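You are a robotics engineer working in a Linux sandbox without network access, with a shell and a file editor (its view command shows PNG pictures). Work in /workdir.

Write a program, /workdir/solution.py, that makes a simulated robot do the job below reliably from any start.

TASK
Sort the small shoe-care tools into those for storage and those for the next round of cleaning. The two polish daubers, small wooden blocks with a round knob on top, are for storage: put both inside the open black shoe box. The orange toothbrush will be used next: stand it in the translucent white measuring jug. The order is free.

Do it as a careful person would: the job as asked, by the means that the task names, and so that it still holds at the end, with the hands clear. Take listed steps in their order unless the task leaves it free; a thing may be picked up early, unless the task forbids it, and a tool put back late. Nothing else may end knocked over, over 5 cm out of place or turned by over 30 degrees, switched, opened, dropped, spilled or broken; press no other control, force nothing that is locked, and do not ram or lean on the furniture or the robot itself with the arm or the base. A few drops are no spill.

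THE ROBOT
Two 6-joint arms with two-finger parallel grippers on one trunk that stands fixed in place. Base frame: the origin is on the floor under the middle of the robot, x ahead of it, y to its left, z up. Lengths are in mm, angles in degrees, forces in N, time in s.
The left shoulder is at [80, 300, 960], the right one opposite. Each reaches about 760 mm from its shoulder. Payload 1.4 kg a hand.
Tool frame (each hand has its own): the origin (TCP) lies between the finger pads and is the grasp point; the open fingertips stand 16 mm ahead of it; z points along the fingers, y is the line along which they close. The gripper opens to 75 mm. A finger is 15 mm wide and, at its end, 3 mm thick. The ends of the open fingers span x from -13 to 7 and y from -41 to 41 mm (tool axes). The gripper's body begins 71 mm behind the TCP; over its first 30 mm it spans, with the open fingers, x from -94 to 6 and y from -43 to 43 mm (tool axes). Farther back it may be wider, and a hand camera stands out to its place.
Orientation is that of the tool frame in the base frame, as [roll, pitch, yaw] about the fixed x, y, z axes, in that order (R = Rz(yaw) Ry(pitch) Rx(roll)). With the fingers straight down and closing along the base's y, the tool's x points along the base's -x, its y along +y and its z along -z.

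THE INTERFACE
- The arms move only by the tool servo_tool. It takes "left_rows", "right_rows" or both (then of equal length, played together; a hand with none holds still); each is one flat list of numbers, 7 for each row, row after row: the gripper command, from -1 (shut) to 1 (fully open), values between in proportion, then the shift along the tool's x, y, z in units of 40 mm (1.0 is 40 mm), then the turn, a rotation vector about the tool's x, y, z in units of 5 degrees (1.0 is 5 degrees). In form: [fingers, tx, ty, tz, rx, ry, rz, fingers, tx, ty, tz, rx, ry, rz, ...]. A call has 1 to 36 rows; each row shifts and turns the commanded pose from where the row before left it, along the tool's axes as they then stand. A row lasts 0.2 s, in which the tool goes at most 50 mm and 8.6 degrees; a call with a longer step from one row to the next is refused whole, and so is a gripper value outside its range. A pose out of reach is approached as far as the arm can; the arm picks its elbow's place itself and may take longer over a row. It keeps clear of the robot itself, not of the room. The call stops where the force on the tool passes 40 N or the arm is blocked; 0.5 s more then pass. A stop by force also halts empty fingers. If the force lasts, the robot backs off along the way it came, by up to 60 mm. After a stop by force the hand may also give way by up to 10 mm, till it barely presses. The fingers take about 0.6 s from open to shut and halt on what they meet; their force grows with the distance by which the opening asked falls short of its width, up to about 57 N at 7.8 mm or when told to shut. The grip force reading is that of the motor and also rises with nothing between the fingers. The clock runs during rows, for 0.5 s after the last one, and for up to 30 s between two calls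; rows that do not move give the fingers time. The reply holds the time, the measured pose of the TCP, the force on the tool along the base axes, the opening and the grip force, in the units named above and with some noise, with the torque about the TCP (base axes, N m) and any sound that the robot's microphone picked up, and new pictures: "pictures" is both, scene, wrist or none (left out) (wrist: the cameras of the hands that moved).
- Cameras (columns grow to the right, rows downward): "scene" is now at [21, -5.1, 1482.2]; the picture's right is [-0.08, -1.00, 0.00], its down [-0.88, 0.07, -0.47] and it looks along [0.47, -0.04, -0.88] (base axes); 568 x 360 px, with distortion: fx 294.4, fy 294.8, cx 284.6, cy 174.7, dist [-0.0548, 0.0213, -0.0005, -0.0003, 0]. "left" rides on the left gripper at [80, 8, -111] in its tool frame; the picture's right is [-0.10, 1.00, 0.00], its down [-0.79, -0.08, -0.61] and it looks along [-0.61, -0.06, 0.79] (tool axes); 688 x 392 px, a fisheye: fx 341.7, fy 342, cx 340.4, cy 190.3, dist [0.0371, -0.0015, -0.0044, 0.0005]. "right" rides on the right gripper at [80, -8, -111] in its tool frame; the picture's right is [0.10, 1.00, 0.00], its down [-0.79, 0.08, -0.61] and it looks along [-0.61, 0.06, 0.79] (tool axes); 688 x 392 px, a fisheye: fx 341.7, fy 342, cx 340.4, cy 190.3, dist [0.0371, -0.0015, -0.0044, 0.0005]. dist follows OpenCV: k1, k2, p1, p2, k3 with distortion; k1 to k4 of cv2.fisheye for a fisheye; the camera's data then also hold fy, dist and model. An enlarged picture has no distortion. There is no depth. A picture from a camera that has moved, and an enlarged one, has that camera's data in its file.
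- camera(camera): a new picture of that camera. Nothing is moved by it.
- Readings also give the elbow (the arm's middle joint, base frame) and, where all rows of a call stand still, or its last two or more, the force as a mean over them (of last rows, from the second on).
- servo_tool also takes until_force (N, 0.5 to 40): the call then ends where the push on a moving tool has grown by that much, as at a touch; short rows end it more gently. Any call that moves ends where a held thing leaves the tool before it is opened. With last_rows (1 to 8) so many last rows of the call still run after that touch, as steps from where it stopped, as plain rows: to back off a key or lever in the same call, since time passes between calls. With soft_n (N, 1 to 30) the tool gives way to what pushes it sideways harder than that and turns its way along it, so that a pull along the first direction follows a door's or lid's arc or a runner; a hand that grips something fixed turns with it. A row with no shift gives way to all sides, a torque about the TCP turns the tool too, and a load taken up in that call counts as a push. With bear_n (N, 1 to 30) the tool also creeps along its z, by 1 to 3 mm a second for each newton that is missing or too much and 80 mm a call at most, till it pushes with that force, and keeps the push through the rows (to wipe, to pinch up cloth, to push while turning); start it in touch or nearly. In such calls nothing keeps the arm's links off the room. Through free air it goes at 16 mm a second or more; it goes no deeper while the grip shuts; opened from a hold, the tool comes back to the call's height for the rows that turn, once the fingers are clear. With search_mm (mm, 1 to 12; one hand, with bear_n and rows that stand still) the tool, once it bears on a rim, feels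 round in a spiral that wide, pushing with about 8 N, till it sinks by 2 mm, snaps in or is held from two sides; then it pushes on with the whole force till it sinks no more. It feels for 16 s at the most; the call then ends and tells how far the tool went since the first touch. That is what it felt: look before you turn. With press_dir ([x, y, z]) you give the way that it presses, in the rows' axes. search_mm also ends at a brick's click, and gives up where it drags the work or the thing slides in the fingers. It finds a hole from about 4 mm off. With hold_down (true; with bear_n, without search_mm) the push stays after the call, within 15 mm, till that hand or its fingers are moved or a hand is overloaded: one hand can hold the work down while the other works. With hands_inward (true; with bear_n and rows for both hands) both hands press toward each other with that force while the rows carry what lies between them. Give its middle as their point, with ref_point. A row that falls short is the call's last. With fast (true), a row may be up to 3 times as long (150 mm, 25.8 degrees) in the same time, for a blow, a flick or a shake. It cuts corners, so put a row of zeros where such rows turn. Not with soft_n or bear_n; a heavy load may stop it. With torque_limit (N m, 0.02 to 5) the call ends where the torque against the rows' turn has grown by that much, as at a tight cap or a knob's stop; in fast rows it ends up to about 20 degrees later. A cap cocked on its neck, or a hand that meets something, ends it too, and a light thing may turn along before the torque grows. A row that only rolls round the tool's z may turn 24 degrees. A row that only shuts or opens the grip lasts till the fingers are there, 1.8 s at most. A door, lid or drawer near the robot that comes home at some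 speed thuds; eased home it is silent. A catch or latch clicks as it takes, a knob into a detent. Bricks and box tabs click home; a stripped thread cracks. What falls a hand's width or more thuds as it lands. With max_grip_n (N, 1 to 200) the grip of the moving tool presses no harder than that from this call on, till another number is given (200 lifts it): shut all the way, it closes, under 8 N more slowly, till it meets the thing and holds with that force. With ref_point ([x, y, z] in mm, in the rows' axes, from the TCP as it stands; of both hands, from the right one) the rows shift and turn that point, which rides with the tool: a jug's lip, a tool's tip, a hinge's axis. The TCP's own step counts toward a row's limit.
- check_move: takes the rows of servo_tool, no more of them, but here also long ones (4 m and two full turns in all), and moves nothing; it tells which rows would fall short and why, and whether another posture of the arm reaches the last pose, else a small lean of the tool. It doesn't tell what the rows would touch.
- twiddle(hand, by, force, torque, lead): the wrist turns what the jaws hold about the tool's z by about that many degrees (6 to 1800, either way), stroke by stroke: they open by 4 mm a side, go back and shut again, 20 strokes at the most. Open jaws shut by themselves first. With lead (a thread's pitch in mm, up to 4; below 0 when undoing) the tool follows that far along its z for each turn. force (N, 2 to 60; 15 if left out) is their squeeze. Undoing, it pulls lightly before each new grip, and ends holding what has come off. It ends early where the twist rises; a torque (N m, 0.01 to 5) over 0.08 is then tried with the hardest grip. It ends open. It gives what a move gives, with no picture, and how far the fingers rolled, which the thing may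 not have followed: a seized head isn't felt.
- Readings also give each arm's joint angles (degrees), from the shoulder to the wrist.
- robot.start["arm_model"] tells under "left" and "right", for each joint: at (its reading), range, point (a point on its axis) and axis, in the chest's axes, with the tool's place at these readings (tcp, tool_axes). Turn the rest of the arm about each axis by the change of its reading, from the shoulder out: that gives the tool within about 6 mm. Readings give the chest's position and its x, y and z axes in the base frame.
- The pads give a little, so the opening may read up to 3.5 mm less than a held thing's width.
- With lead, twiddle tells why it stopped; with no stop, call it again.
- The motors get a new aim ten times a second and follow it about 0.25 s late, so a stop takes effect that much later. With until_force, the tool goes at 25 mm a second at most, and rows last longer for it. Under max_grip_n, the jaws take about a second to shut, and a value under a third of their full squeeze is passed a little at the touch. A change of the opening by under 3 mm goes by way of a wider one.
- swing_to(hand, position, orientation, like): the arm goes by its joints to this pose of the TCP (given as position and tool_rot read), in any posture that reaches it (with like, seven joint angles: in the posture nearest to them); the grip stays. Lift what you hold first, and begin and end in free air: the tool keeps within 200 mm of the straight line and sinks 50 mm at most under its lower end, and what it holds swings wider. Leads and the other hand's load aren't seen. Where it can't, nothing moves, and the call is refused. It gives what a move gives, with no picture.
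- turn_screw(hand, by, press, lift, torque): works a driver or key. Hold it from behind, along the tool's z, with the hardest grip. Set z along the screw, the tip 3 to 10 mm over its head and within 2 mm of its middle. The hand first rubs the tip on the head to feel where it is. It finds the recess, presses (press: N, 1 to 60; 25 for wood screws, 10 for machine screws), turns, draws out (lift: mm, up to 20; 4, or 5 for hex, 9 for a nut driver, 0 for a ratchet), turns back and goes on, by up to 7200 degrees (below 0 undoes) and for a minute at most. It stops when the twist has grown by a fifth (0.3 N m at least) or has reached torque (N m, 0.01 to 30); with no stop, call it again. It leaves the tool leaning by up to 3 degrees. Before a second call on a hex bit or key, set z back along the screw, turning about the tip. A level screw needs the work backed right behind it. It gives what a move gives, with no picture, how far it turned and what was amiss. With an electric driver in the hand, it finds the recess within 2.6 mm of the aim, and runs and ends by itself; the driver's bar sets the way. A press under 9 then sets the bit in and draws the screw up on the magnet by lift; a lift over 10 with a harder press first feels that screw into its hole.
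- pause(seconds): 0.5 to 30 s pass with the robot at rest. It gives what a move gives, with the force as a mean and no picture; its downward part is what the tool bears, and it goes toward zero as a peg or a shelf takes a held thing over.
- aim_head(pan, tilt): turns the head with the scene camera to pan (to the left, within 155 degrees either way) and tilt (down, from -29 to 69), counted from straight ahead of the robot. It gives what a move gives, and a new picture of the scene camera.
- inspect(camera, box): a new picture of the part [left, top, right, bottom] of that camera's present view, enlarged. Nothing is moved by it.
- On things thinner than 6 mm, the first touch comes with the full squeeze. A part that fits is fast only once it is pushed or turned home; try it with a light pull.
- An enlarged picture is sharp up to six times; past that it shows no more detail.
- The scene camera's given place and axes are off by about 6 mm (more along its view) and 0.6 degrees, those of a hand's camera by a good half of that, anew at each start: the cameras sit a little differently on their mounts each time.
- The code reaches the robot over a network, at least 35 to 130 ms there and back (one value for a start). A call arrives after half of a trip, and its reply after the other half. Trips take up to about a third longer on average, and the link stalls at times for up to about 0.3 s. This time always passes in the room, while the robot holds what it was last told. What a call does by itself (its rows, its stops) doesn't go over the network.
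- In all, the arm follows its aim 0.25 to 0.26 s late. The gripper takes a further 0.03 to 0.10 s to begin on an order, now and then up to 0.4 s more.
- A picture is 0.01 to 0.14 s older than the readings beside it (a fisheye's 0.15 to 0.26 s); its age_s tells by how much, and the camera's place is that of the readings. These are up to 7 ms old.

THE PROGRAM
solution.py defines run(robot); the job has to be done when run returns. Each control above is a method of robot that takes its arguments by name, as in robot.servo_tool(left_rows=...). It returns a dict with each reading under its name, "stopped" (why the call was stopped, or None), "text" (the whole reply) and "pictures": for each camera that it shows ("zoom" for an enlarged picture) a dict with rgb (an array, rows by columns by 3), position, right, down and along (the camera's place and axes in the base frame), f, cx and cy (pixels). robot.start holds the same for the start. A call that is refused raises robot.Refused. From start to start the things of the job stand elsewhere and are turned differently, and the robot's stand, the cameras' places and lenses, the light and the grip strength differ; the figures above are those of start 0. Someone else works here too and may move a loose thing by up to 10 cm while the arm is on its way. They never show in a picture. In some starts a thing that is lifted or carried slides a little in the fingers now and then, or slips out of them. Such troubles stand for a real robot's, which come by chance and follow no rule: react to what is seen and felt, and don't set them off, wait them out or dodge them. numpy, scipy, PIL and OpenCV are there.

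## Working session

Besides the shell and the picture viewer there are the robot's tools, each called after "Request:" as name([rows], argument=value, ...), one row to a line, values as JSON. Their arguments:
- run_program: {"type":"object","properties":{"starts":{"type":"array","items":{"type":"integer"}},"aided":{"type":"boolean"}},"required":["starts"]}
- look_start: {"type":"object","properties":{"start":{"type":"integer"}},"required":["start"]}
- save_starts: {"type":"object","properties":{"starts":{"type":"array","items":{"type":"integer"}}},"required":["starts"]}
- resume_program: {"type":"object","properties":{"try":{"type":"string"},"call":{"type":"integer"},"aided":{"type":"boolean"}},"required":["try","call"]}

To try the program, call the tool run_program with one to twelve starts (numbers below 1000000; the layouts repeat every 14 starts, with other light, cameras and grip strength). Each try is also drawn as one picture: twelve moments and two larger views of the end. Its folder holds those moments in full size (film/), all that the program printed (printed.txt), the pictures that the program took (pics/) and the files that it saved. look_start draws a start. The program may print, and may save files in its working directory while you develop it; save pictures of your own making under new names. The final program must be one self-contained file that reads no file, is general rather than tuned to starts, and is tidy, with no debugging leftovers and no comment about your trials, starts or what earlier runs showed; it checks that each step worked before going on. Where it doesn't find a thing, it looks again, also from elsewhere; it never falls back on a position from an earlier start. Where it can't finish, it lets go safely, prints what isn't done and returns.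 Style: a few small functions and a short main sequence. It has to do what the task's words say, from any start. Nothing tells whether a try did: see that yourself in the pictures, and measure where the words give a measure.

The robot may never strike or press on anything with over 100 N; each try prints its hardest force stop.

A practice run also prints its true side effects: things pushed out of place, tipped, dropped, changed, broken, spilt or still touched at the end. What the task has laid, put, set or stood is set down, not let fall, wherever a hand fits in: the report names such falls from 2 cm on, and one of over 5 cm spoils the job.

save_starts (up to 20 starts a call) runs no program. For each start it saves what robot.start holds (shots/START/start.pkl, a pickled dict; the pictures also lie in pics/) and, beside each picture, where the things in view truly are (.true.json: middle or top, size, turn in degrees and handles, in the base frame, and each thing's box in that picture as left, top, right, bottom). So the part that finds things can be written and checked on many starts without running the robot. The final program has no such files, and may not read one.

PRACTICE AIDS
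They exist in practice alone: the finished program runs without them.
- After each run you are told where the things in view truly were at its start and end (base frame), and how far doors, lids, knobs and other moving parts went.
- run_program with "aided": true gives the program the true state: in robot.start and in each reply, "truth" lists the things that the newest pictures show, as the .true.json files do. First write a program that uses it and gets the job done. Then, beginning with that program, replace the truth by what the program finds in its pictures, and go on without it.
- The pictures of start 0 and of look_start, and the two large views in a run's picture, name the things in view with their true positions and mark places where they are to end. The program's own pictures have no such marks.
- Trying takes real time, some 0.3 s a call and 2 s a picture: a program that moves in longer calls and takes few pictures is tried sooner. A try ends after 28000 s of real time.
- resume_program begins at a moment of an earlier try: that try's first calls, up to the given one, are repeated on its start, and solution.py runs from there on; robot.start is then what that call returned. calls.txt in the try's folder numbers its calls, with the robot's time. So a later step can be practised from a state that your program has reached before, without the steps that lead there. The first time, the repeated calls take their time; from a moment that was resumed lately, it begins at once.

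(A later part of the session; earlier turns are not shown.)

```bash
cd /workdir && ls && wc -l src/* && cat dev/mk.sh && cat src/1_geom.py src/2_*.py
```

```text
__pycache__
dev
pics
runs
shots
solution.py
src
start0
  148 src/1_geom.py
  169 src/2_things.py
  226 src/3_see.py
  271 src/4_plan.py
   85 src/5_hand.py
  229 src/6_main.py
 1128 total
#!/bin/bash
# usage: mk.sh [extra files]
cd /workdir
python3 - "$@" <<'PY'
import sys, glob
parts = [open(f).read().strip("\n") for f in sorted(glob.glob("src/[1-6]_*.py")) + sys.argv[1:]]
open("solution.py", "w").write("\n\n\n".join(parts) + "\n")
PY
python3 -m py_compile solution.py && wc -l solution.py
"""Put both polish daubers in the shoe box and stand the toothbrush in the measuring jug.

The head camera finds the things by fitting their outlines, a planner picks a hand and a grip
that reach and stay clear, and the hand's own camera corrects the last centimetres.
Poses are 4x4 matrices in the base frame (mm, degrees); most functions take stacks of them.
"""
import copy
import itertools
from dataclasses import dataclass, field, replace
from functools import partial

import cv2
import numpy as np
from scipy.spatial.transform import Rotation

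TABLE = 750.0
X, Y, Z = np.eye(3)
SIDES = {"left": 1, "right": -1}


# ---------------------------------------------------------------- geometry

def shift(x=0.0, y=0.0, z=0.0):
    offset = np.stack(np.broadcast_arrays(x, y, z), axis=-1)
    pose = np.tile(np.eye(4), offset.shape[:-1] + (1, 1))
    pose[..., :3, 3] = offset
    return pose


def turn(axis, degrees):
    vector = np.asarray(degrees, float)[..., None] * axis
    pose = np.tile(np.eye(4), vector.shape[:-1] + (1, 1))
    matrices = Rotation.from_rotvec(vector.reshape(-1, 3), degrees=True).as_matrix()
    pose[..., :3, :3] = matrices.reshape(vector.shape + (3,))
    return pose


def combos(*factors):
    """All products that take one pose from each stack."""
    poses = np.eye(4)[None]
    for factor in factors:
        poses = (poses[:, None] @ factor.reshape(1, -1, 4, 4)).reshape(-1, 4, 4)
    return poses


def place(pose, points):
    return points @ np.swapaxes(pose[..., :3, :3], -1, -2) + pose[..., None, :3, 3]


def origin(pose):
    return pose[..., :3, 3]


def norm(vectors):
    return np.linalg.norm(vectors, axis=-1)


def angle_of(pose):
    cosine = (np.trace(pose[..., :3, :3], axis1=-2, axis2=-1) - 1) / 2
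    return np.degrees(np.arccos(np.clip(cosine, -1, 1)))


DOWN = turn(Y, 180)


# ---------------------------------------------------------------- the arms

UPPER_ARM, FOREARM, WRIST = 264.0, (245.0, 60.0), 74.0
TCP_FROM_WRIST = (44.0, 0.0, 166.3)
FULL_GAP = 75.0
HAND_CAMERA = np.array([[80.0, 0.0, -111.0]])
JOINT_LOW = np.array([-145, -88, 2, -88, -88, -118])
JOINT_HIGH = np.array([145, 118, 175, 88, 88, 118])


def arm_foot(hand):
    return np.array([60.0, 300.0 * SIDES[hand], 960.0])


def arm_frames(hand, joints):
    """Frames at the elbow, the two wrist joints and the tool."""
    pan, shoulder, elbow, pitch, yaw, roll = np.moveaxis(joints, -1, 0)
    first = shift(*arm_foot(hand)) @ turn(Z, pan) @ shift(20) @ turn(Y, shoulder) @ shift(z=UPPER_ARM)
    second = first @ turn(Y, elbow - 90) @ shift(FOREARM[0], 0, FOREARM[1])
    third = second @ turn(Y, pitch) @ shift(WRIST)
    return first, second, third, third @ turn(Z, yaw) @ turn(Y, 90) @ turn(Z, roll) @ shift(*TCP_FROM_WRIST)


def solve_arm(hand, tool):
    """Joint angles for a tool pose, and about how many mm of reach are to spare there."""
    wrist = origin(tool) - tool[..., :3, :3] @ TCP_FROM_WRIST - arm_foot(hand)
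    pan = np.arctan2(wrist[..., 1], wrist[..., 0])
    axes = (turn(Z, -np.degrees(pan)) @ tool)[..., :3, :3]
    dip = np.arctan2(-axes[..., 2, 2], axes[..., 0, 2])
    yaw = np.arcsin(np.clip(axes[..., 1, 2], -1, 1))
    roll = np.arctan2(axes[..., 1, 0], axes[..., 1, 1])
    out = norm(wrist[..., :2]) - 20 - WRIST * np.cos(dip)
    up = wrist[..., 2] + WRIST * np.sin(dip)
    a, b, c = UPPER_ARM, np.hypot(*FOREARM), np.hypot(out, up)
    shoulder = np.arctan2(out, up) - np.arccos(np.clip((a * a + c * c - b * b) / (2 * a * c), -1, 1))
    elbow = np.arccos(np.clip((c * c - a * a - b * b) / (2 * a * b), -1, 1)) + np.arctan2(*FOREARM[::-1])
    joints = np.degrees(np.stack([pan, shoulder, elbow, dip + np.pi / 2 - shoulder - elbow, yaw, roll], -1))
    slack = np.minimum(joints - JOINT_LOW, JOINT_HIGH - joints).min(-1)
    return joints, np.minimum(a + b - c, 2.5 * slack)


def within_reach(hand, tool, pivot, spare=12.0):
    """The tool pose, leant outward about a point by as little as brings it within reach."""
    away = (origin(tool) - arm_foot(hand)) * [1, 1, 0]
    axis = np.cross(away / norm(away)[..., None], Z)
    centre = shift(*np.moveaxis(pivot, -1, 0))
    relative = shift(*np.moveaxis(-pivot, -1, 0)) @ tool
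    options = np.array([centre @ turn(axis, lean) @ relative for lean in range(0, 19, 3)])
    best = np.minimum(solve_arm(hand, options)[1], spare).argmax(0)
    return np.take_along_axis(options, best[None, ..., None, None], 0)[0]


def joint_path(hand, tools, steps):
    """Tool poses along the way that goes by the joints through the given ones."""
    joints = solve_arm(hand, np.array(tools))[0]
    legs = [np.linspace(a, b, steps, endpoint=False) for a, b in zip(joints, joints[1:])]
    return arm_frames(hand, np.concatenate(legs + [joints[-1:]]))[-1]


FINGERTIP_BALLS = np.array([(0, 1, 10, 7), (-5, 2, -4, 10)])
FINGER_BALLS = np.array([(-3, 4, -22, 10), (-22, 4, -24, 10), (-6, 10, -40, 12), (-42, 8, -40, 12),
                         (-8, 16, -57, 15), (-35, 16, -57, 15), (-60, 16, -57, 14), (-84, 16, -59, 12)])
BODY_BALLS = np.array([(-14, 26, -82, 19), (-14, -26, -82, 19), (-74, 26, -82, 19), (-74, -26, -82, 19),
                       (-44, 0, -105, 36), (-44, 0, -140, 32), (5, 0, -123, 9), (30, 0, -123, 9),
                       (55, 0, -123, 9), (88, 6, -122, 17), (88, -6, -122, 17)])


def hand_balls(gap):
    """Balls (x, y, z, radius) that fill the hand in the tool frame; the fingertips' come first."""
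    finger = np.vstack([FINGERTIP_BALLS, FINGER_BALLS]) + [0, gap / 2, 0, 0]
    return np.vstack([np.stack([finger, finger * [1, -1, 1, 1]], 1).reshape(-1, 4), BODY_BALLS])


def arm_balls(hand, tool, gap):
    """Centres (base frame) and radii of the balls that fill the hand, the wrist and the forearm."""
    balls = hand_balls(gap)
    elbow, pitch, yaw, _ = arm_frames(hand, solve_arm(hand, tool)[0])
    links = [origin(yaw), origin(yaw @ shift(z=55))]
    links += [origin(pitch) + part * (origin(elbow) - origin(pitch)) for part in (0, .25, .5, .75, 1)]
    centres = np.concatenate([place(tool, balls[:, :3]), np.stack(links, -2)], -2)
    return centres, np.concatenate([balls[:, 3], [42, 46, 50, 48, 52, 55, 55]])


# ---------------------------------------------------------------- the things

@dataclass(eq=False)
class Kind:
    """A thing's shape in its own frame, whose origin lies on the table."""
    name: str
    parts: list                    # (colours, corners) of convex pieces
    halo: float                    # how far around its outline a picture is compared
    step: float                    # it is looked for in turns of this size ...
    period: float                  # ... up to the turn after which it looks the same
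    balls: np.ndarray = None       # (x, y, z, radius) that fill it
    grips: np.ndarray = None       # tool poses that hold it
    costs: np.ndarray = None       # how much less each grip is liked, in mm of clearance
    homing: np.ndarray = None      # the grips with which it may fit into the box or the jug
    sides: tuple = (0,)            # each grip also works turned by these angles about the origin
    gaps: tuple = (FULL_GAP,) * 2  # the least and the most opening to come with
    width: tuple = ()              # the least and the most opening at which it is held
    flat: bool = False             # whether it is gripped right at the table
    middle: np.ndarray = None      # of its extent, unless given

    def __post_init__(self):
        if self.middle is None:
            corners = np.vstack([corners for _, corners in self.parts])
            self.middle = (corners.min(0) + corners.max(0)) / 2


@dataclass(eq=False)
class Thing:
    kind: Kind
    pose: np.ndarray
    score: float = 0.0        # how well it fits the picture that it was found in
    aside: np.ndarray = None  # the shift by which it is drawn clear before it is lifted


@dataclass
class Scene:
    missed: list                                # tool poses at which a step has failed
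    box: Thing = None
    jug: Thing = None
    loose: list = field(default_factory=list)   # daubers and toothbrush on the table
    in_box: list = field(default_factory=list)
    in_jug: list = field(default_factory=list)
    edge: float = None                          # x of the table's near edge
    clutter: np.ndarray = None                  # map of the distance to whatever else is on the table

    @property
    def tools(self):
        return self.loose + self.in_box + self.in_jug

    @property
    def standing(self):
        """All that is known to be on the table itself."""
        return [thing for thing in (self.box, self.jug) if thing] + self.loose


CIRCLE = np.exp(2j * np.pi * np.arange(20) / 20)


def lathe(*profile):
    """A solid turned about z, from (radius, z) pairs."""
    return np.array([(r * c.real, r * c.imag, z) for r, z in profile for c in CIRCLE])


def rod(*profile):
    """A solid lying along x, from (x, half width, half height) triples."""
    return np.array([(x, w * c.real, 4 + h * c.imag) for x, w, h in profile for c in CIRCLE[::2]])


def slab(length, width, low, high, bevel=0.0, x=0.0):
    return np.array([(x + i * (length / 2 - a), j * (width / 2 - b), z) for i in (-1, 1) for j in (-1, 1)
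                     for a, b in ((bevel, 0), (0, bevel)) for z in (low, high)])


def tilt_of(grips):
    return np.degrees(np.arccos(np.clip(-grips[:, 2, 2], -1, 1)))


BOX_INSIDE, BOX_HEIGHT, BOX_FLOOR = np.array([305.0, 185.0]), 116.0, 3.0
JUG_RADII, JUG_HEIGHT, JUG_FLOOR = (50.0, 60.0), 145.0, 4.0
CLUTTER_HEIGHT = 60.0
MAP_CORNER, MAP_CELL, MAP_SHAPE = np.array([320.0, -480.0]), 4.0, (130, 220)

BOX = Kind("shoe box", [("black", slab(311, 191, 0, BOX_HEIGHT)),
                        ("tan", slab(*BOX_INSIDE, BOX_HEIGHT, BOX_HEIGHT))], halo=14, step=15, period=180)
JUG = Kind("measuring jug",
           [("white", lathe((JUG_RADII[0], 0), (JUG_RADII[1], JUG_HEIGHT))),
            ("white", np.vstack([lathe((50, 100), (JUG_RADII[1], JUG_HEIGHT)), (-72, 0, JUG_HEIGHT)])),
            ("white", slab(36, 20, 122, 138, x=74)), ("white", slab(10, 20, 32, 130, 3, x=94))],
           halo=10, step=30, period=360,
           balls=np.array([(74, 0, 128, 16)] + [(92, 0, z, 14) for z in (40, 62, 84, 106, 126)]))

DAUBER_PARTS = [("black", slab(40, 28, 0, 16.5, 4)),
                ("tan", np.vstack([slab(46, 34, 19, 26, 5), slab(41, 29, 16.5, 29.5, 4)])),
                ("tan brown", lathe((8, 29), (7.5, 51))),
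                ("tan brown", lathe((7.5, 51), (13, 66), (11.5, 77), (2, 80)))]
DAUBER_BALLS = np.array([(9, 0, 16, 19), (-9, 0, 16, 19), (0, 0, 44, 9), (0, 0, 68, 13)])


def standing_dauber():
    """It is taken by the knob, from any side."""
    grips = combos(shift(z=69), turn(Y, -np.arange(0, 73, 3)), DOWN, shift(6, 0, 3))
    return Kind("dauber", DAUBER_PARTS, halo=7, step=45, period=180, balls=DAUBER_BALLS, grips=grips,
                costs=tilt_of(grips) / 15, homing=np.ones(len(grips), bool), sides=tuple(range(0, 360, 6)),
                gaps=(50, 70), width=(9, 30))


def lying_dauber(spin, slope):
    """It lies on one of its sides with the knob over the origin, and is taken by that."""
    laid = shift(z=13) @ turn(Y, 90 + slope) @ turn(Z, spin) @ shift(z=-67)
    parts = [(colours, place(laid, corners)) for colours, corners in DAUBER_PARTS]
    balls = np.c_[place(laid, DAUBER_BALLS[:, :3]), DAUBER_BALLS[:, 3]]
    grips = combos(shift(z=11), turn(X, [0, -10, 10, -20, 20]), turn(Y, -np.arange(-24, 61, 4)), DOWN, shift(3, 0, -9))
    sides = tuple(end + side for end in (0, 180) for side in range(-50, 51, 10))
    return Kind("dauber", parts, halo=7, step=30, period=360, balls=balls, grips=grips,
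                costs=tilt_of(grips) / 15 + 15 * np.abs(grips[:, 2, 1]), homing=np.ones(len(grips), bool),
                sides=sides, gaps=(48, 56), width=(9, 50), flat=True)


def toothbrush():
    """The origin is the end of the handle. It is held best near its middle; but only held by the neck,
    with the fingers slanting toward the handle, does it reach the jug's floor from above the rim."""
    parts = [("white", rod((0, 3, 2), (5, 6.5, 4), (25, 7, 4))),
             ("white", rod((96, 5, 3.5), (150, 3, 2.5))),
             ("white", np.vstack([rod((150, 3, 2.5)), slab(30, 12, 1, 6, 3, x=175)])),
             ("white", slab(25, 10, 6, 15, 2, x=176)),
             ("orange", rod((25, 7, 4), (55, 7.8, 4), (96, 5, 3.5)))]
    balls = np.array([(x, 0, 5, 8) for x in (6, 30, 55, 80, 105, 130, 155, 182)])
    grips = combos(shift([20, 50, 85, 112, 140, 174], 0, 9), turn(Z, [0, 180]), turn(X, [0, -8, 8, -16, 16]),
                   turn(Y, -np.arange(-28, 53, 4)), DOWN, shift(z=-9))
    along, aslant = origin(grips @ shift(z=9))[:, 0].round(), np.abs(grips[:, 2, 1])
    homing = (along == 140) & (grips[:, 0, 2] < -.15) & (aslant < .2)
    return Kind("toothbrush", parts, halo=6, step=10, period=360, balls=balls, grips=grips,
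                costs=tilt_of(grips) / 30 + 25 * aslant + ((along - 70) / 32) ** 2, homing=homing,
                gaps=(36, 36), width=(0.8, 20), flat=True)


DAUBERS = [standing_dauber(), lying_dauber(90, 5), lying_dauber(0, 14)]
TOOTHBRUSH = toothbrush()


def middle(thing):
    return origin(thing.pose) + thing.pose[:3, :3] @ thing.kind.middle


def balls_of(thing):
    return np.c_[place(thing.pose, thing.kind.balls[:, :3]), thing.kind.balls[:, 3]]


def inside(thing, points):
    """Points of the base frame in the thing's own frame."""
    return (points - origin(thing.pose)) @ thing.pose[:3, :3]


def past_box_wall(box, points):
    """How far outside the box's walls the points are, seen from above (negative inside)."""
    excess = np.abs(inside(box, points)[..., :2]) - BOX_INSIDE / 2
    return norm(np.maximum(excess, 0)) + np.minimum(excess.max(-1), 0)


def past_jug_wall(jug, points):
    local = inside(jug, points)
    return norm(local[..., :2]) - np.interp(local[..., 2], (0, JUG_HEIGHT), JUG_RADII)


def past_clutter(scene, points):
    cells = np.clip((points[..., :2] - MAP_CORNER) / MAP_CELL + .5, 0, np.subtract(MAP_SHAPE, 1)).astype(int)
    return scene.clutter[cells[..., 0], cells[..., 1]]
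```

```bash
cd /workdir && cat src/3_*.py src/4_*.py
```

```text
# ---------------------------------------------------------------- seeing

SEEN = 0.55  # the least score of a fit that counts
FLAT = np.array([X, Y])


def ramp(values, low, high):
    return np.clip((values - low) / (high - low), 0, 1)


def crop(image, corner, size):
    matrix = np.array([[1, 0, -corner[0]], [0, 1, -corner[1]]], float)
    return cv2.warpAffine(image, matrix, tuple(map(int, size)), flags=cv2.INTER_NEAREST)


def fill(image, pixels, value):
    cv2.fillConvexPoly(image, cv2.convexHull((pixels * 8 + .5).astype(np.int32)), value, shift=3)


def edges_of(image):
    """An image's edges as vectors of length up to 1 at twice their angle, so that either side may be the brighter."""
    down, right = np.gradient(np.atleast_3d(cv2.GaussianBlur(image, (0, 0), 1.5)), axis=(0, 1))
    strength = (right ** 2 + down ** 2).sum(-1, keepdims=True) + .04 ** 2
    return np.stack([(right ** 2 - down ** 2).sum(-1), (2 * right * down).sum(-1)], -1) / strength


class View:
    """A picture with its camera, and maps (0 to 1) of what is open to view and of where each colour is.
    Colours are reckoned against that of the table, as it looks between the things near a centre."""

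    def __init__(self, picture, centre, radius, things=()):
        self.camera, self.eye = picture, np.array(picture["position"], float)
        self.axes = np.array([picture[axis] for axis in ("right", "down", "along")], float)
        logs = np.log(np.asarray(picture["rgb"], np.float32) + 5)
        self.open = np.ones(logs.shape[:2], np.float32)
        spots = lathe(*[(min(radius, 150) * part ** .5, TABLE) for part in np.linspace(.1, 1, 12)]) + centre * (X + Y)
        table = self.sample(logs, spots)[self.sample(1 - self.mask(things, 8), spots) > 0]
        table = table if len(table) > 20 else logs.reshape(-1, 3)
        self.logs = logs - np.percentile(table, 40, axis=0).astype(np.float32)
        self.edges = edges_of(logs)
        red, green, blue = np.moveaxis(self.logs, -1, 0)
        self.colours = {"tan": ramp(red - blue, .11, .23) * ramp(red, -.1, .15),
                        "brown": ramp(red - blue, .41, .51),
                        "orange": ramp(red - green, .28, .38),
                        "white": ramp(self.logs.min(-1), .17, .45) * ramp(np.ptp(logs, axis=-1), .41, .28)}

    def sample(self, image, points):
        """What an image of the picture's size holds at the points; 0 beyond its border."""
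        pixels = self.project(points).astype(np.float32)
        values = cv2.remap(image, pixels.reshape(-1, pixels.shape[-2], 2), None, cv2.INTER_NEAREST)
        return values.reshape(points.shape[:-1] + image.shape[2:])

    def project(self, points):
        camera, local = self.camera, (points - self.eye) @ self.axes.T
        aside = norm(local[..., :2]) + 1e-9
        if camera.get("model") == "fisheye":
            angle = np.minimum(np.arctan2(aside, local[..., 2]), 1.5)
            radius = angle * np.polyval([*camera["dist"][::-1], 1], angle ** 2)
        else:
            radius = aside / np.maximum(local[..., 2], aside / 3)
        focal = camera["f"], camera.get("fy", camera["f"])
        return local[..., :2] * (radius / aside)[..., None] * focal + (camera["cx"], camera["cy"])

    def pixel_size(self, point):
        return norm(point - self.eye) / self.camera["f"]

    def colours_of(self, thing):
        return [colour for colour in self.colours if any(colour in colours for colours, _ in thing.kind.parts)]

    def outlines(self, thing):
        """The colours and the corner pixels of the thing's parts, the farthest first."""
        parts = [(colours, place(thing.pose, corners)) for colours, corners in thing.kind.parts]
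        parts.sort(key=lambda part: -norm(part[1].mean(0) - self.eye))
        return [(colours, self.project(corners)) for colours, corners in parts]

    def mask(self, things, margin=0.0):
        """The pixels that the things cover, widened by a margin in mm."""
        mask = np.zeros_like(self.open)
        for thing in things:
            own = np.zeros_like(mask)
            for _, pixels in self.outlines(thing):
                fill(own, pixels, 1)
            width = 2 * round(margin / self.pixel_size(middle(thing))) + 1
            mask = np.maximum(mask, cv2.dilate(own, np.ones((width, width), np.uint8)))
        return mask

    def pass_over(self, things):
        self.open *= 1 - self.mask(things, 3)

    def narrowed(self, colour, rim=None):
        """The view of one colour alone and, with a rim, only of what shows within it."""
        view = copy.copy(self)
        view.colours = {colour: self.colours[colour]}
        if rim is not None:
            view.open = np.zeros_like(self.open)
            fill(view.open, self.project(rim), 1)
        return view


def draw(outlines, size, shade):
    image = np.zeros(size[::-1], np.float32)
    for colours, pixels in outlines:
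        fill(image, pixels, shade(colours))
    return image


def colour_match(view, colours, outlines, size, blur, window):
    """For each shift of the outlines in the window, how well each colour fills them and ends at them."""
    seen, agreement, ideal = window(view.open), 0, 0
    for colour in colours:
        mask = draw(outlines, size, lambda own: float(colour in own))
        stencil = cv2.GaussianBlur(mask, (0, 0), blur / 4) - cv2.GaussianBlur(mask, (0, 0), blur)
        agreement += cv2.matchTemplate(window(view.colours[colour]) * seen, stencil, cv2.TM_CCORR)
        ideal += stencil * mask
    return agreement / (.7 * cv2.matchTemplate(seen, ideal, cv2.TM_CCORR) + .3 * ideal.sum() + 1e-6)


def edge_match(view, outlines, size, window):
    """The like for the picture's edges, which also show against a background of the thing's colour."""
    shades = sorted({colours for colours, _ in outlines}, key=len)
    stencil = edges_of(draw(outlines, size, lambda own: 1 + shades.index(own) / 3))
    return cv2.matchTemplate(window(view.edges), stencil, cv2.TM_CCORR) / (.75 * (stencil ** 2).sum() + 1e-6)


def slide(view, thing, reach, plane=FLAT, doubt=0.0, by_edges=False):
    """Shift the thing in a plane, by up to reach, to where its outline fits the picture best.
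    The score is about 1 for a perfect fit, less by doubt at the end of the reach."""
    centre, outlines = middle(thing), view.outlines(thing)
    scale = (view.project(centre + plane) - view.project(centre)).T
    margin = np.ceil(reach * norm(scale)).astype(int)
    blur = thing.kind.halo * norm(scale).max()
    pixels = np.clip(np.vstack([pixels for _, pixels in outlines]), -margin, view.open.shape[::-1] + margin)
    corner = np.floor(pixels.min(0) - 2.5 * blur)
    size = (pixels.max(0) + 2.5 * blur - corner).astype(int) + 2
    outlines = [(colours, pixels - corner) for colours, pixels in outlines]
    window = partial(crop, corner=corner - margin, size=size + 2 * margin)
    score = colour_match(view, view.colours_of(thing), outlines, size, blur, window)
    if by_edges:
        score = (score + edge_match(view, outlines, size, window)) / 2
    offsets = (np.stack(np.indices(score.shape)[::-1], -1) - margin) @ np.linalg.inv(scale).T
    far = (offsets ** 2).sum(-1) / reach ** 2
    score = np.where(far <= 1, score - doubt * far, -1)
    best = np.unravel_index(score.argmax(), score.shape)
    return Thing(thing.kind, shift(*(offsets[best] @ plane)) @ thing.pose, score[best])


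def surest(things):
    return max(things, key=lambda thing: thing.score - .04 * (thing.kind in DAUBERS[1:]))


def turned(thing, angles):
    """Copies of the thing, turned about the upright through its middle."""
    about = shift(*middle(thing))
    return [Thing(thing.kind, about @ turn(Z, angle) @ np.linalg.inv(about) @ thing.pose) for angle in angles]


def refine(view, thing, reach=14.0):
    """The best fit near the thing's pose, trusted only as far as all of its colours show."""
    for part in (.6, .3, .15, .07):
        angles = part * thing.kind.step * np.array([0, -1, 1])
        thing = surest(slide(view, guess, reach, by_edges=thing.kind is BOX) for guess in turned(thing, angles))
        reach = max(reach / 2, 6)
    weakest = min(slide(view.narrowed(colour), thing, 4).score for colour in view.colours_of(thing))
    return replace(thing, score=min(thing.score, weakest + .3))


def guesses(kind, spots):
    """The thing on the table with its middle over each spot, turned every way."""
    things = [Thing(kind, shift(*spot[:2] - kind.middle[:2], TABLE)) for spot in spots]
    return [guess for thing in things for guess in turned(thing, np.arange(0, kind.period, kind.step))]


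def search(view, kinds, spots, reach):
    """The best fit of one of the kinds within reach of one of the spots."""
    rough = [slide(view, thing, reach) for kind in kinds for thing in guesses(kind, spots)]
    rough.sort(key=lambda thing: -thing.score)
    return surest(refine(view, thing) for thing in rough[:4])


def sight(view, thing, grip):
    """How far from its expected place the hand's camera sees the spot to be gripped, and the score.
    A fit far from there has to be clearly better."""
    kind = replace(thing.kind, middle=origin(grip))
    expected = best = Thing(kind, thing.pose)
    for reach, depths, angle in ((70, (-75, -50, -25, -10, 10, 30, 60), 5), (10, (-8, 8), kind.step / 4),
                                 (5, (-4, 4), kind.step / 8)):
        ray = (middle(best) - view.eye) / norm(middle(best) - view.eye)
        across = np.linalg.svd(ray[None])[2][1:]
        options = [slide(view, Thing(kind, shift(*(depth * ray)) @ guess.pose), reach, across, reach / 200, True)
                   for guess in turned(best, (0, -angle, angle)) for depth in (0, *depths)]
        best = max(options, key=lambda fit: fit.score - min(norm(middle(fit) - middle(expected)) / 65, .4) ** 2)
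    return middle(best) - middle(expected), best.score


def daubers_in(view, box, most):
    """They are told from the cardboard by their browner knobs."""
    view = view.narrowed("brown", place(box.pose, slab(*BOX_INSIDE - 12, BOX_HEIGHT, BOX_HEIGHT)))
    spots, found = origin(box.pose @ shift([-100, 0, 100])), []
    for _ in range(most):
        for kind in DAUBERS[:2]:
            dauber = search(view, [kind], spots, 95)
            if dauber.score > SEEN and past_box_wall(box, middle(dauber)) < 0:
                found.append(dauber)
                view.pass_over([dauber])
                break
    return found


def toothbrush_in(view, jug):
    view = view.narrowed("brown", place(jug.pose, lathe((JUG_RADII[1] - 4, JUG_HEIGHT))))
    area = (view.colours["brown"] * view.open).sum() * view.pixel_size(middle(jug)) ** 2
    return [Thing(TOOTHBRUSH, jug.pose @ turn(Y, -90))] if area > 30 else []


def map_table(view, scene):
    """Find the near edge, where the bright floor ends, and whatever else is bright on the table."""
    cells = np.concatenate([np.stack(np.indices(MAP_SHAPE), -1) * MAP_CELL + MAP_CORNER,
                            np.full(MAP_SHAPE + (1,), TABLE)], -1)
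    clear = 1 - view.mask(scene.standing, 7)
    bright = (view.logs[..., 0] > .45) * np.maximum(view.colours["white"], view.colours["tan"]) * clear
    central = cells[:, np.abs(cells[0, :, 1]) < 250]
    floor = view.sample(bright, central).sum(1) > .25 * view.sample(clear, central).sum(1) + 2
    scene.edge = cells[floor & (cells[:, 0, 0] < 560), 0, 0].max(initial=MAP_CORNER[0]) + 14
    taken = (view.sample(bright, cells + CLUTTER_HEIGHT / 2.5 * Z) > .5) & (cells[..., 0] > scene.edge + 10)
    taken = cv2.morphologyEx(taken.astype(np.uint8), cv2.MORPH_OPEN, np.ones((3, 3), np.uint8))
    scene.clutter = np.minimum(cv2.distanceTransform(1 - taken, cv2.DIST_L2, 5), 100) * MAP_CELL
# ---------------------------------------------------------------- planning

AMPLE, ENOUGH, LEAST = 28.0, 14.0, -6.0  # clearances
STANDOFF = 55.0                          # the hand waits this far back from a grip
LIFT = np.array([0, 0, 145.0])
CARTON_CORNER = (645.0, 320.0)           # a tall carton stands beyond and left of this
PARKED = {hand: shift(370, 380 * side, 1120) @ turn(Z, 14 * side) @ turn(Y, -45) @ DOWN for hand, side in SIDES.items()}


@dataclass
class Move:
    """One hand takes a thing to a goal pose, coming down along the entry vector."""
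    quality: float
    hand: str
    thing: Thing
    grip: np.ndarray
    goal: np.ndarray
    entry: np.ndarray
    home: Thing = None   # the box or the jug; None for another place on the table


def room_around(scene, thing, centres):
    """Distance of points from all that stands on the table, but for the thing itself."""
    height = centres[..., 2] - TABLE
    box = np.hypot(past_box_wall(scene.box, centres), np.maximum(height - BOX_HEIGHT, 0))
    jug = np.hypot(past_jug_wall(scene.jug, centres), np.maximum(height - JUG_HEIGHT, 0))
    clutter = np.hypot(past_clutter(scene, centres), np.maximum(height - CLUTTER_HEIGHT, 0))
    carton = (CARTON_CORNER - centres[..., :2]).max(-1) + 15
    others = [other for other in scene.tools + [scene.jug] if other is not thing]
    balls = np.vstack([balls_of(other) for other in others])
    flat = centres.reshape(-1, 3)
    squares = (flat ** 2).sum(1)[:, None] - 2 * flat @ balls[:, :3].T + (balls[:, :3] ** 2).sum(1)
    rest = (np.sqrt(np.maximum(squares, 0)) - balls[:, 3]).min(1).reshape(height.shape)
    return np.minimum.reduce([box - 2, jug - 2, clutter, carton, rest])


def clearance(scene, thing, hand, tools, grip=None):
    """The arm's least clearance at each tool pose; with a grip, the thing is in the hand."""
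    centres, radii = arm_balls(hand, tools, thing.kind.gaps[0])
    above_table = (centres[..., 2] - TABLE - radii)[..., 8:]
    room = np.minimum((room_around(scene, thing, centres) - radii).min(-1), above_table.min(-1) + 4)
    if grip is not None:
        load = place(tools @ np.linalg.inv(grip), thing.kind.balls[:, :3])
        room = np.minimum(room, (room_around(scene, thing, load) - thing.kind.balls[:, 3]).min(-1) + 16)
    return room


def ease(scene, thing, hand, tools, grip=None):
    """Clearance or spare reach, whichever is shorter."""
    return np.minimum(clearance(scene, thing, hand, tools, grip), solve_arm(hand, tools)[1] + 12)


def roomy_gap(scene, thing, hand, tool):
    """An opening as much wider than the least one as there is room for."""
    least, most = thing.kind.gaps
    return np.clip(least + 2 * (clearance(scene, thing, hand, tool[None])[0] - ENOUGH), least, most)


def way_up(hand, tools, pivot, entry, parts=(.15, .4, .7, 1)):
    """Tool poses that rise along the entry vector, leaning outward where the reach asks for it."""
    steps = [part * entry + 0 * pivot for part in parts]
    return [within_reach(hand, shift(*np.moveaxis(step, -1, 0)) @ tools, pivot + step) for step in steps]


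def lift_way(hand, poses, grip, entry=LIFT):
    """From where the thing rests up into free air."""
    return [poses @ grip] + way_up(hand, poses @ grip, origin(poses), entry)


def reach_way(hand, poses, grip, entry=LIFT):
    """From the grip back along the fingers and up into free air."""
    back = poses @ grip @ shift(z=-STANDOFF)
    return [poses @ grip, back] + way_up(hand, back, origin(back), entry * [0, 0, .75], (.35, .7, 1))


def way_out(scene, thing):
    """The shift that draws the thing out from under the jug's handle or away from a wall, if need be."""
    pulls = origin(combos(turn(Z, np.arange(0, 360, 30)), shift([0, 20, 40, 60, 80], 0, 10)))[:, None, None]
    balls = balls_of(thing)
    paths = (pulls * np.linspace(.25, 1, 4)[:, None, None], pulls + np.arange(15, 150, 15)[:, None, None] * Z)
    drawn, lifted = [(room_around(scene, thing, balls[:, :3] + path) - balls[:, 3]).min((1, 2)) for path in paths]
    worth = np.minimum(np.minimum(drawn + 12, lifted), 18) - norm(pulls).ravel() / 20
    return shift(*pulls[worth.argmax()].ravel())


def way_across(scene, thing, hand, start, end, grip=None):
    """Tool poses through free air, bent up and toward the robot as little as clears what is between."""
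    level = joint_path(hand, [start, end], 12)[1:-1]
    arch = np.sin(np.linspace(0, np.pi, 13)[1:-1]) ** .5
    ways = []
    for pull, rise in itertools.product((0, 25, 50), (0, 20, 40, 70, 100, 140)):
        bent = shift(-pull * arch, 0, rise * arch) @ level
        way = within_reach(hand, bent, origin(bent))
        room = min(clearance(scene, thing, hand, way, grip).min(), 45)
        ways.append((room + 5 * min(solve_arm(hand, way)[1].min(), 0) - pull / 5 - rise / 8, [*way, end]))
    return max(ways, key=lambda rated: rated[0])[1]


def sight_room(scene, thing, poses, grips):
    """How far the line from the waiting hand's camera to the thing passes from all else."""
    eyes = place(poses @ grips @ shift(z=-STANDOFF), HAND_CAMERA)
    marks = place(poses, thing.kind.middle[None]) / 2 + origin(poses @ grips)[:, None] / 2
    return room_around(scene, thing, eyes + np.linspace(.1, .85, 12)[:, None] * (marks - eyes)).min(-1)


def rate(scene, thing, hand, poses, grips, entries=LIFT, aside=None):
    """The least ease in putting the thing down at each pose with the grip or, given the shift
    that draws it aside, in taking it from there."""
    poses, grips = np.broadcast_arrays(poses, grips)
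    entries = np.broadcast_to(entries, (len(poses), 3))
    quality = np.where(solve_arm(hand, poses @ grips)[1] > 3, AMPLE, -np.inf)
    live = np.flatnonzero(quality > 0)
    if len(live):
        quality[live] = np.minimum(AMPLE, ease(scene, thing, hand, poses[live] @ grips[live]))
    for way, starts in [(lift_way, poses)] if aside is None else [(lift_way, aside @ poses), (reach_way, poses)]:
        live = np.flatnonzero(quality > LEAST)
        if len(live):
            for tools in way(hand, starts[live], grips[live], entries[live]):
                here = ease(scene, thing, hand, tools, grips[live] if way is lift_way else None)
                quality[live] = np.minimum(quality[live], here)
    if aside is not None and len(live):
        quality[live] = np.minimum(quality[live], np.maximum(sight_room(scene, thing, poses[live], grips[live]), 5))
    for missed in scene.missed:
        apart = np.linalg.inv(missed) @ poses @ grips
        quality -= 6 * np.exp(-(norm(origin(apart)) / 30) ** 2 - (angle_of(apart) / 30) ** 2)
    return quality


def places_in_box(box):
    """Poses on the box's floor with their entry vectors and costs; the middle is liked best."""
    spots = combos(shift(np.arange(-100, 101, 25)), shift(y=np.arange(-40, 41, 20), z=BOX_FLOOR))
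    poses = combos(box.pose, spots, turn(Z, np.arange(0, 360, 15)))
    return poses, np.tile(LIFT, (len(poses), 1)), norm(origin(poses) - origin(box.pose)) / 40


def places_in_jug(jug):
    """Poses that lean across the jug, head up; the handle's end enters through the middle."""
    poses = combos(jug.pose, turn(Z, np.arange(0, 360, 15)), shift(-30, 0, JUG_FLOOR + 2),
                   turn(Y, np.array([26, 19, 12]) - 90), turn(X, np.arange(0, 360, 20)), shift(z=-4))
    entries = (origin(jug.pose) - origin(poses)) * [1, 1, 0] + (JUG_HEIGHT + 25) * Z
    return poses, entries, (np.degrees(np.arcsin(poses[:, 2, 0])) - 64) / 3


def places_on_table(scene, thing):
    """Poses with room all around the thing and its middle well on the table."""
    kind, centres = thing.kind, thing.kind.balls[:, :3]
    grid = combos(shift(np.arange(scene.edge + 45, 621, 20)), shift(y=np.arange(-220, 161, 20), z=TABLE))
    poses = combos(grid, turn(Z, np.arange(0, 360, 10 if kind is TOOTHBRUSH else 60)), shift(-centres[:, 0].mean()))
    points = place(poses, centres)
    outside = (past_box_wall(scene.box, points) > 0) & (past_jug_wall(scene.jug, points) > 0)
    roomy = room_around(scene, thing, points) - kind.balls[:, 3] > (12 if kind is TOOTHBRUSH else 30)
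    return poses[(outside & roomy & (points[..., 0] > scene.edge - 25)).all(-1)]


def from_all_sides(kind, numbers):
    """The grips with these numbers from each side where the open fingers get past the thing, and their numbers."""
    grips, numbers = combos(turn(Z, kind.sides), kind.grips[numbers]), np.tile(numbers, len(kind.sides))
    fingers = hand_balls(kind.gaps[0])
    centres = place(grips[:, None] @ shift(z=np.linspace(-STANDOFF, 0, 6)), fingers[:, :3])
    room = norm(centres[..., None, :] - kind.balls[:, :3]) - fingers[:, 3:] - kind.balls[:, 3]
    passing = room.min((1, 2, 3)) > 3
    return grips[passing], numbers[passing]


def home_of(scene, thing):
    """Where the thing belongs, and the hand that is nearer to there."""
    home = scene.jug if thing.kind is TOOTHBRUSH else scene.box
    return home, min(SIDES, key=lambda hand: norm(origin(home.pose) - arm_foot(hand)))


def way_home(scene, thing, grip):
    """The best place in the box or the jug for the thing, held by this grip."""
    home, hand = home_of(scene, thing)
    poses, entries, costs = places_in_jug(home) if home.kind is JUG else places_in_box(home)
    quality = rate(scene, thing, hand, poses, grip, entries) - costs
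    best = quality.argmax()
    return Move(quality[best], hand, thing, grip, poses[best], entries[best], home)


def rate_at_home(scene, thing):
    """For each of the thing's grips, how well it can be set down where it belongs."""
    return np.array([way_home(scene, thing, grip).quality if homing else -np.inf
                     for grip, homing in zip(thing.kind.grips, thing.kind.homing)])


def plan_direct(scene, thing, at_home):
    """The best move that takes the thing straight home."""
    grips, numbers = from_all_sides(thing.kind, np.flatnonzero(thing.kind.homing))
    hand = home_of(scene, thing)[1]
    taking = rate(scene, thing, hand, thing.pose, grips, aside=thing.aside) - thing.kind.costs[numbers]
    quality = np.minimum(taking, at_home[numbers])
    best = (quality + .05 * (taking + at_home[numbers])).argmax()
    return replace(way_home(scene, thing, grips[best]), quality=quality[best])


def spread(values, count, margin):
    """The numbers of the best value and of others, spread evenly over those that come near it."""
    order = np.argsort(-values)[:(values > max(values.max() - margin, LEAST)).sum()]
    return order[np.unique(np.linspace(0, len(order) - 1, min(count, len(order))).astype(int))]


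def effort(kind, poses, goals):
    """A measure of how far a thing has to be shifted and turned."""
    turning = angle_of(np.linalg.inv(poses) @ goals) / 90 if kind is not DAUBERS[0] else 0
    middle = shift(kind.balls[:, 0].mean())
    return norm(origin(goals @ middle) - origin(poses @ middle)) / 150 + turning


def prospects(scene, thing, poses, at_home):
    """How well the thing could be taken home from each pose, if need be by way of another."""
    kind, hand = thing.kind, home_of(scene, thing)[1]
    grips, numbers = from_all_sides(kind, spread(at_home, 15 if kind is TOOTHBRUSH else 5, 14))
    worth = np.full(len(poses), -np.inf)
    for i in range(0, len(grips), 1 if len(grips) < 20 else 17):
        taking = rate(scene, thing, hand, poses, grips[i], aside=np.eye(4)) - kind.costs[numbers[i]]
        worth = np.maximum(worth, np.minimum(taking, at_home[numbers[i]]))
    worth -= np.maximum(scene.edge + 40 - place(poses, kind.balls[:, :3])[..., 0].min(-1), 0) / 8
    good = spread(worth, 40, 8)
    onward = worth[good] - 6 - 6 * effort(kind, poses[:, None], poses[good])
    return np.maximum(worth, onward.max(1, initial=-np.inf))


def plan_detours(scene, thing, at_home):
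    """Moves to places on the table from which the thing is easier to take home than now."""
    kind = thing.kind
    poses = np.concatenate([thing.pose[None], places_on_table(scene, thing)])
    worth = prospects(scene, thing, poses, at_home)
    better = np.flatnonzero(worth > max(worth[0] + 3, LEAST))
    if not len(better):
        return []
    better = better[spread(worth[better], 250, 20)]
    poses, worth = poses[better], worth[better]
    grips, numbers = from_all_sides(kind, np.arange(len(kind.grips)))
    moves = []
    for hand in SIDES:
        taking = rate(scene, thing, hand, thing.pose, grips, aside=thing.aside) - kind.costs[numbers]
        for i in spread(taking, 24, 10):
            putting = np.minimum(worth, rate(scene, thing, hand, poses, grips[i]) - kind.costs[numbers[i]])
            quality = np.minimum(putting, taking[i]) + .1 * (putting + taking[i] - 2 * ENOUGH)
            quality -= effort(kind, thing.pose, poses) / 2 + 2
            moves.append(Move(quality.max(), hand, thing, grips[i], poses[quality.argmax()], LIFT))
    return moves


def plan_move(scene):
    """The next move: straight home where that leaves enough room, the farthest dauber first;
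    else the best of those and of the moves to a better place on the table."""
    things = sorted(scene.loose, key=lambda thing: (thing.kind is TOOTHBRUSH, -thing.pose[0, 3]))
    at_home, moves = {}, []
    for thing in things:
        thing.aside, at_home[thing] = way_out(scene, thing), rate_at_home(scene, thing)
        moves.append(plan_direct(scene, thing, at_home[thing]))
        if moves[-1].quality >= ENOUGH:
            return moves[-1]
    for thing in things:
        moves += plan_detours(scene, thing, at_home[thing])
    return max((move for move in moves if move.quality > LEAST), key=lambda move: move.quality, default=None)


def plan_lookout(scene, spot):
    """The hand and the tool pose whose camera looks down on the spot most steeply, well clear of all."""
    tools = combos(shift(*spot), turn(Z, np.arange(-90, 91, 15)), turn(Y, -np.arange(0, 51, 5)), DOWN,
                   turn(Z, np.arange(-90, 91, 30)), shift(z=[-210, -250]))
    rays = place(tools, HAND_CAMERA)[:, 0] - spot
    options = []
    for hand in SIDES:
        steep = np.where(ease(scene, scene.box, hand, tools) > AMPLE, rays[:, 2] / norm(rays), 0)
        steep -= np.abs(solve_arm(hand, tools)[0][:, [0, 4, 5]]).sum(1) / 3000
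        options.append((steep.max(), hand, tools[steep.argmax()]))
    steepness, hand, tool = max(options, key=lambda option: option[0])
    return (hand, tool) if steepness > 0 else None
```

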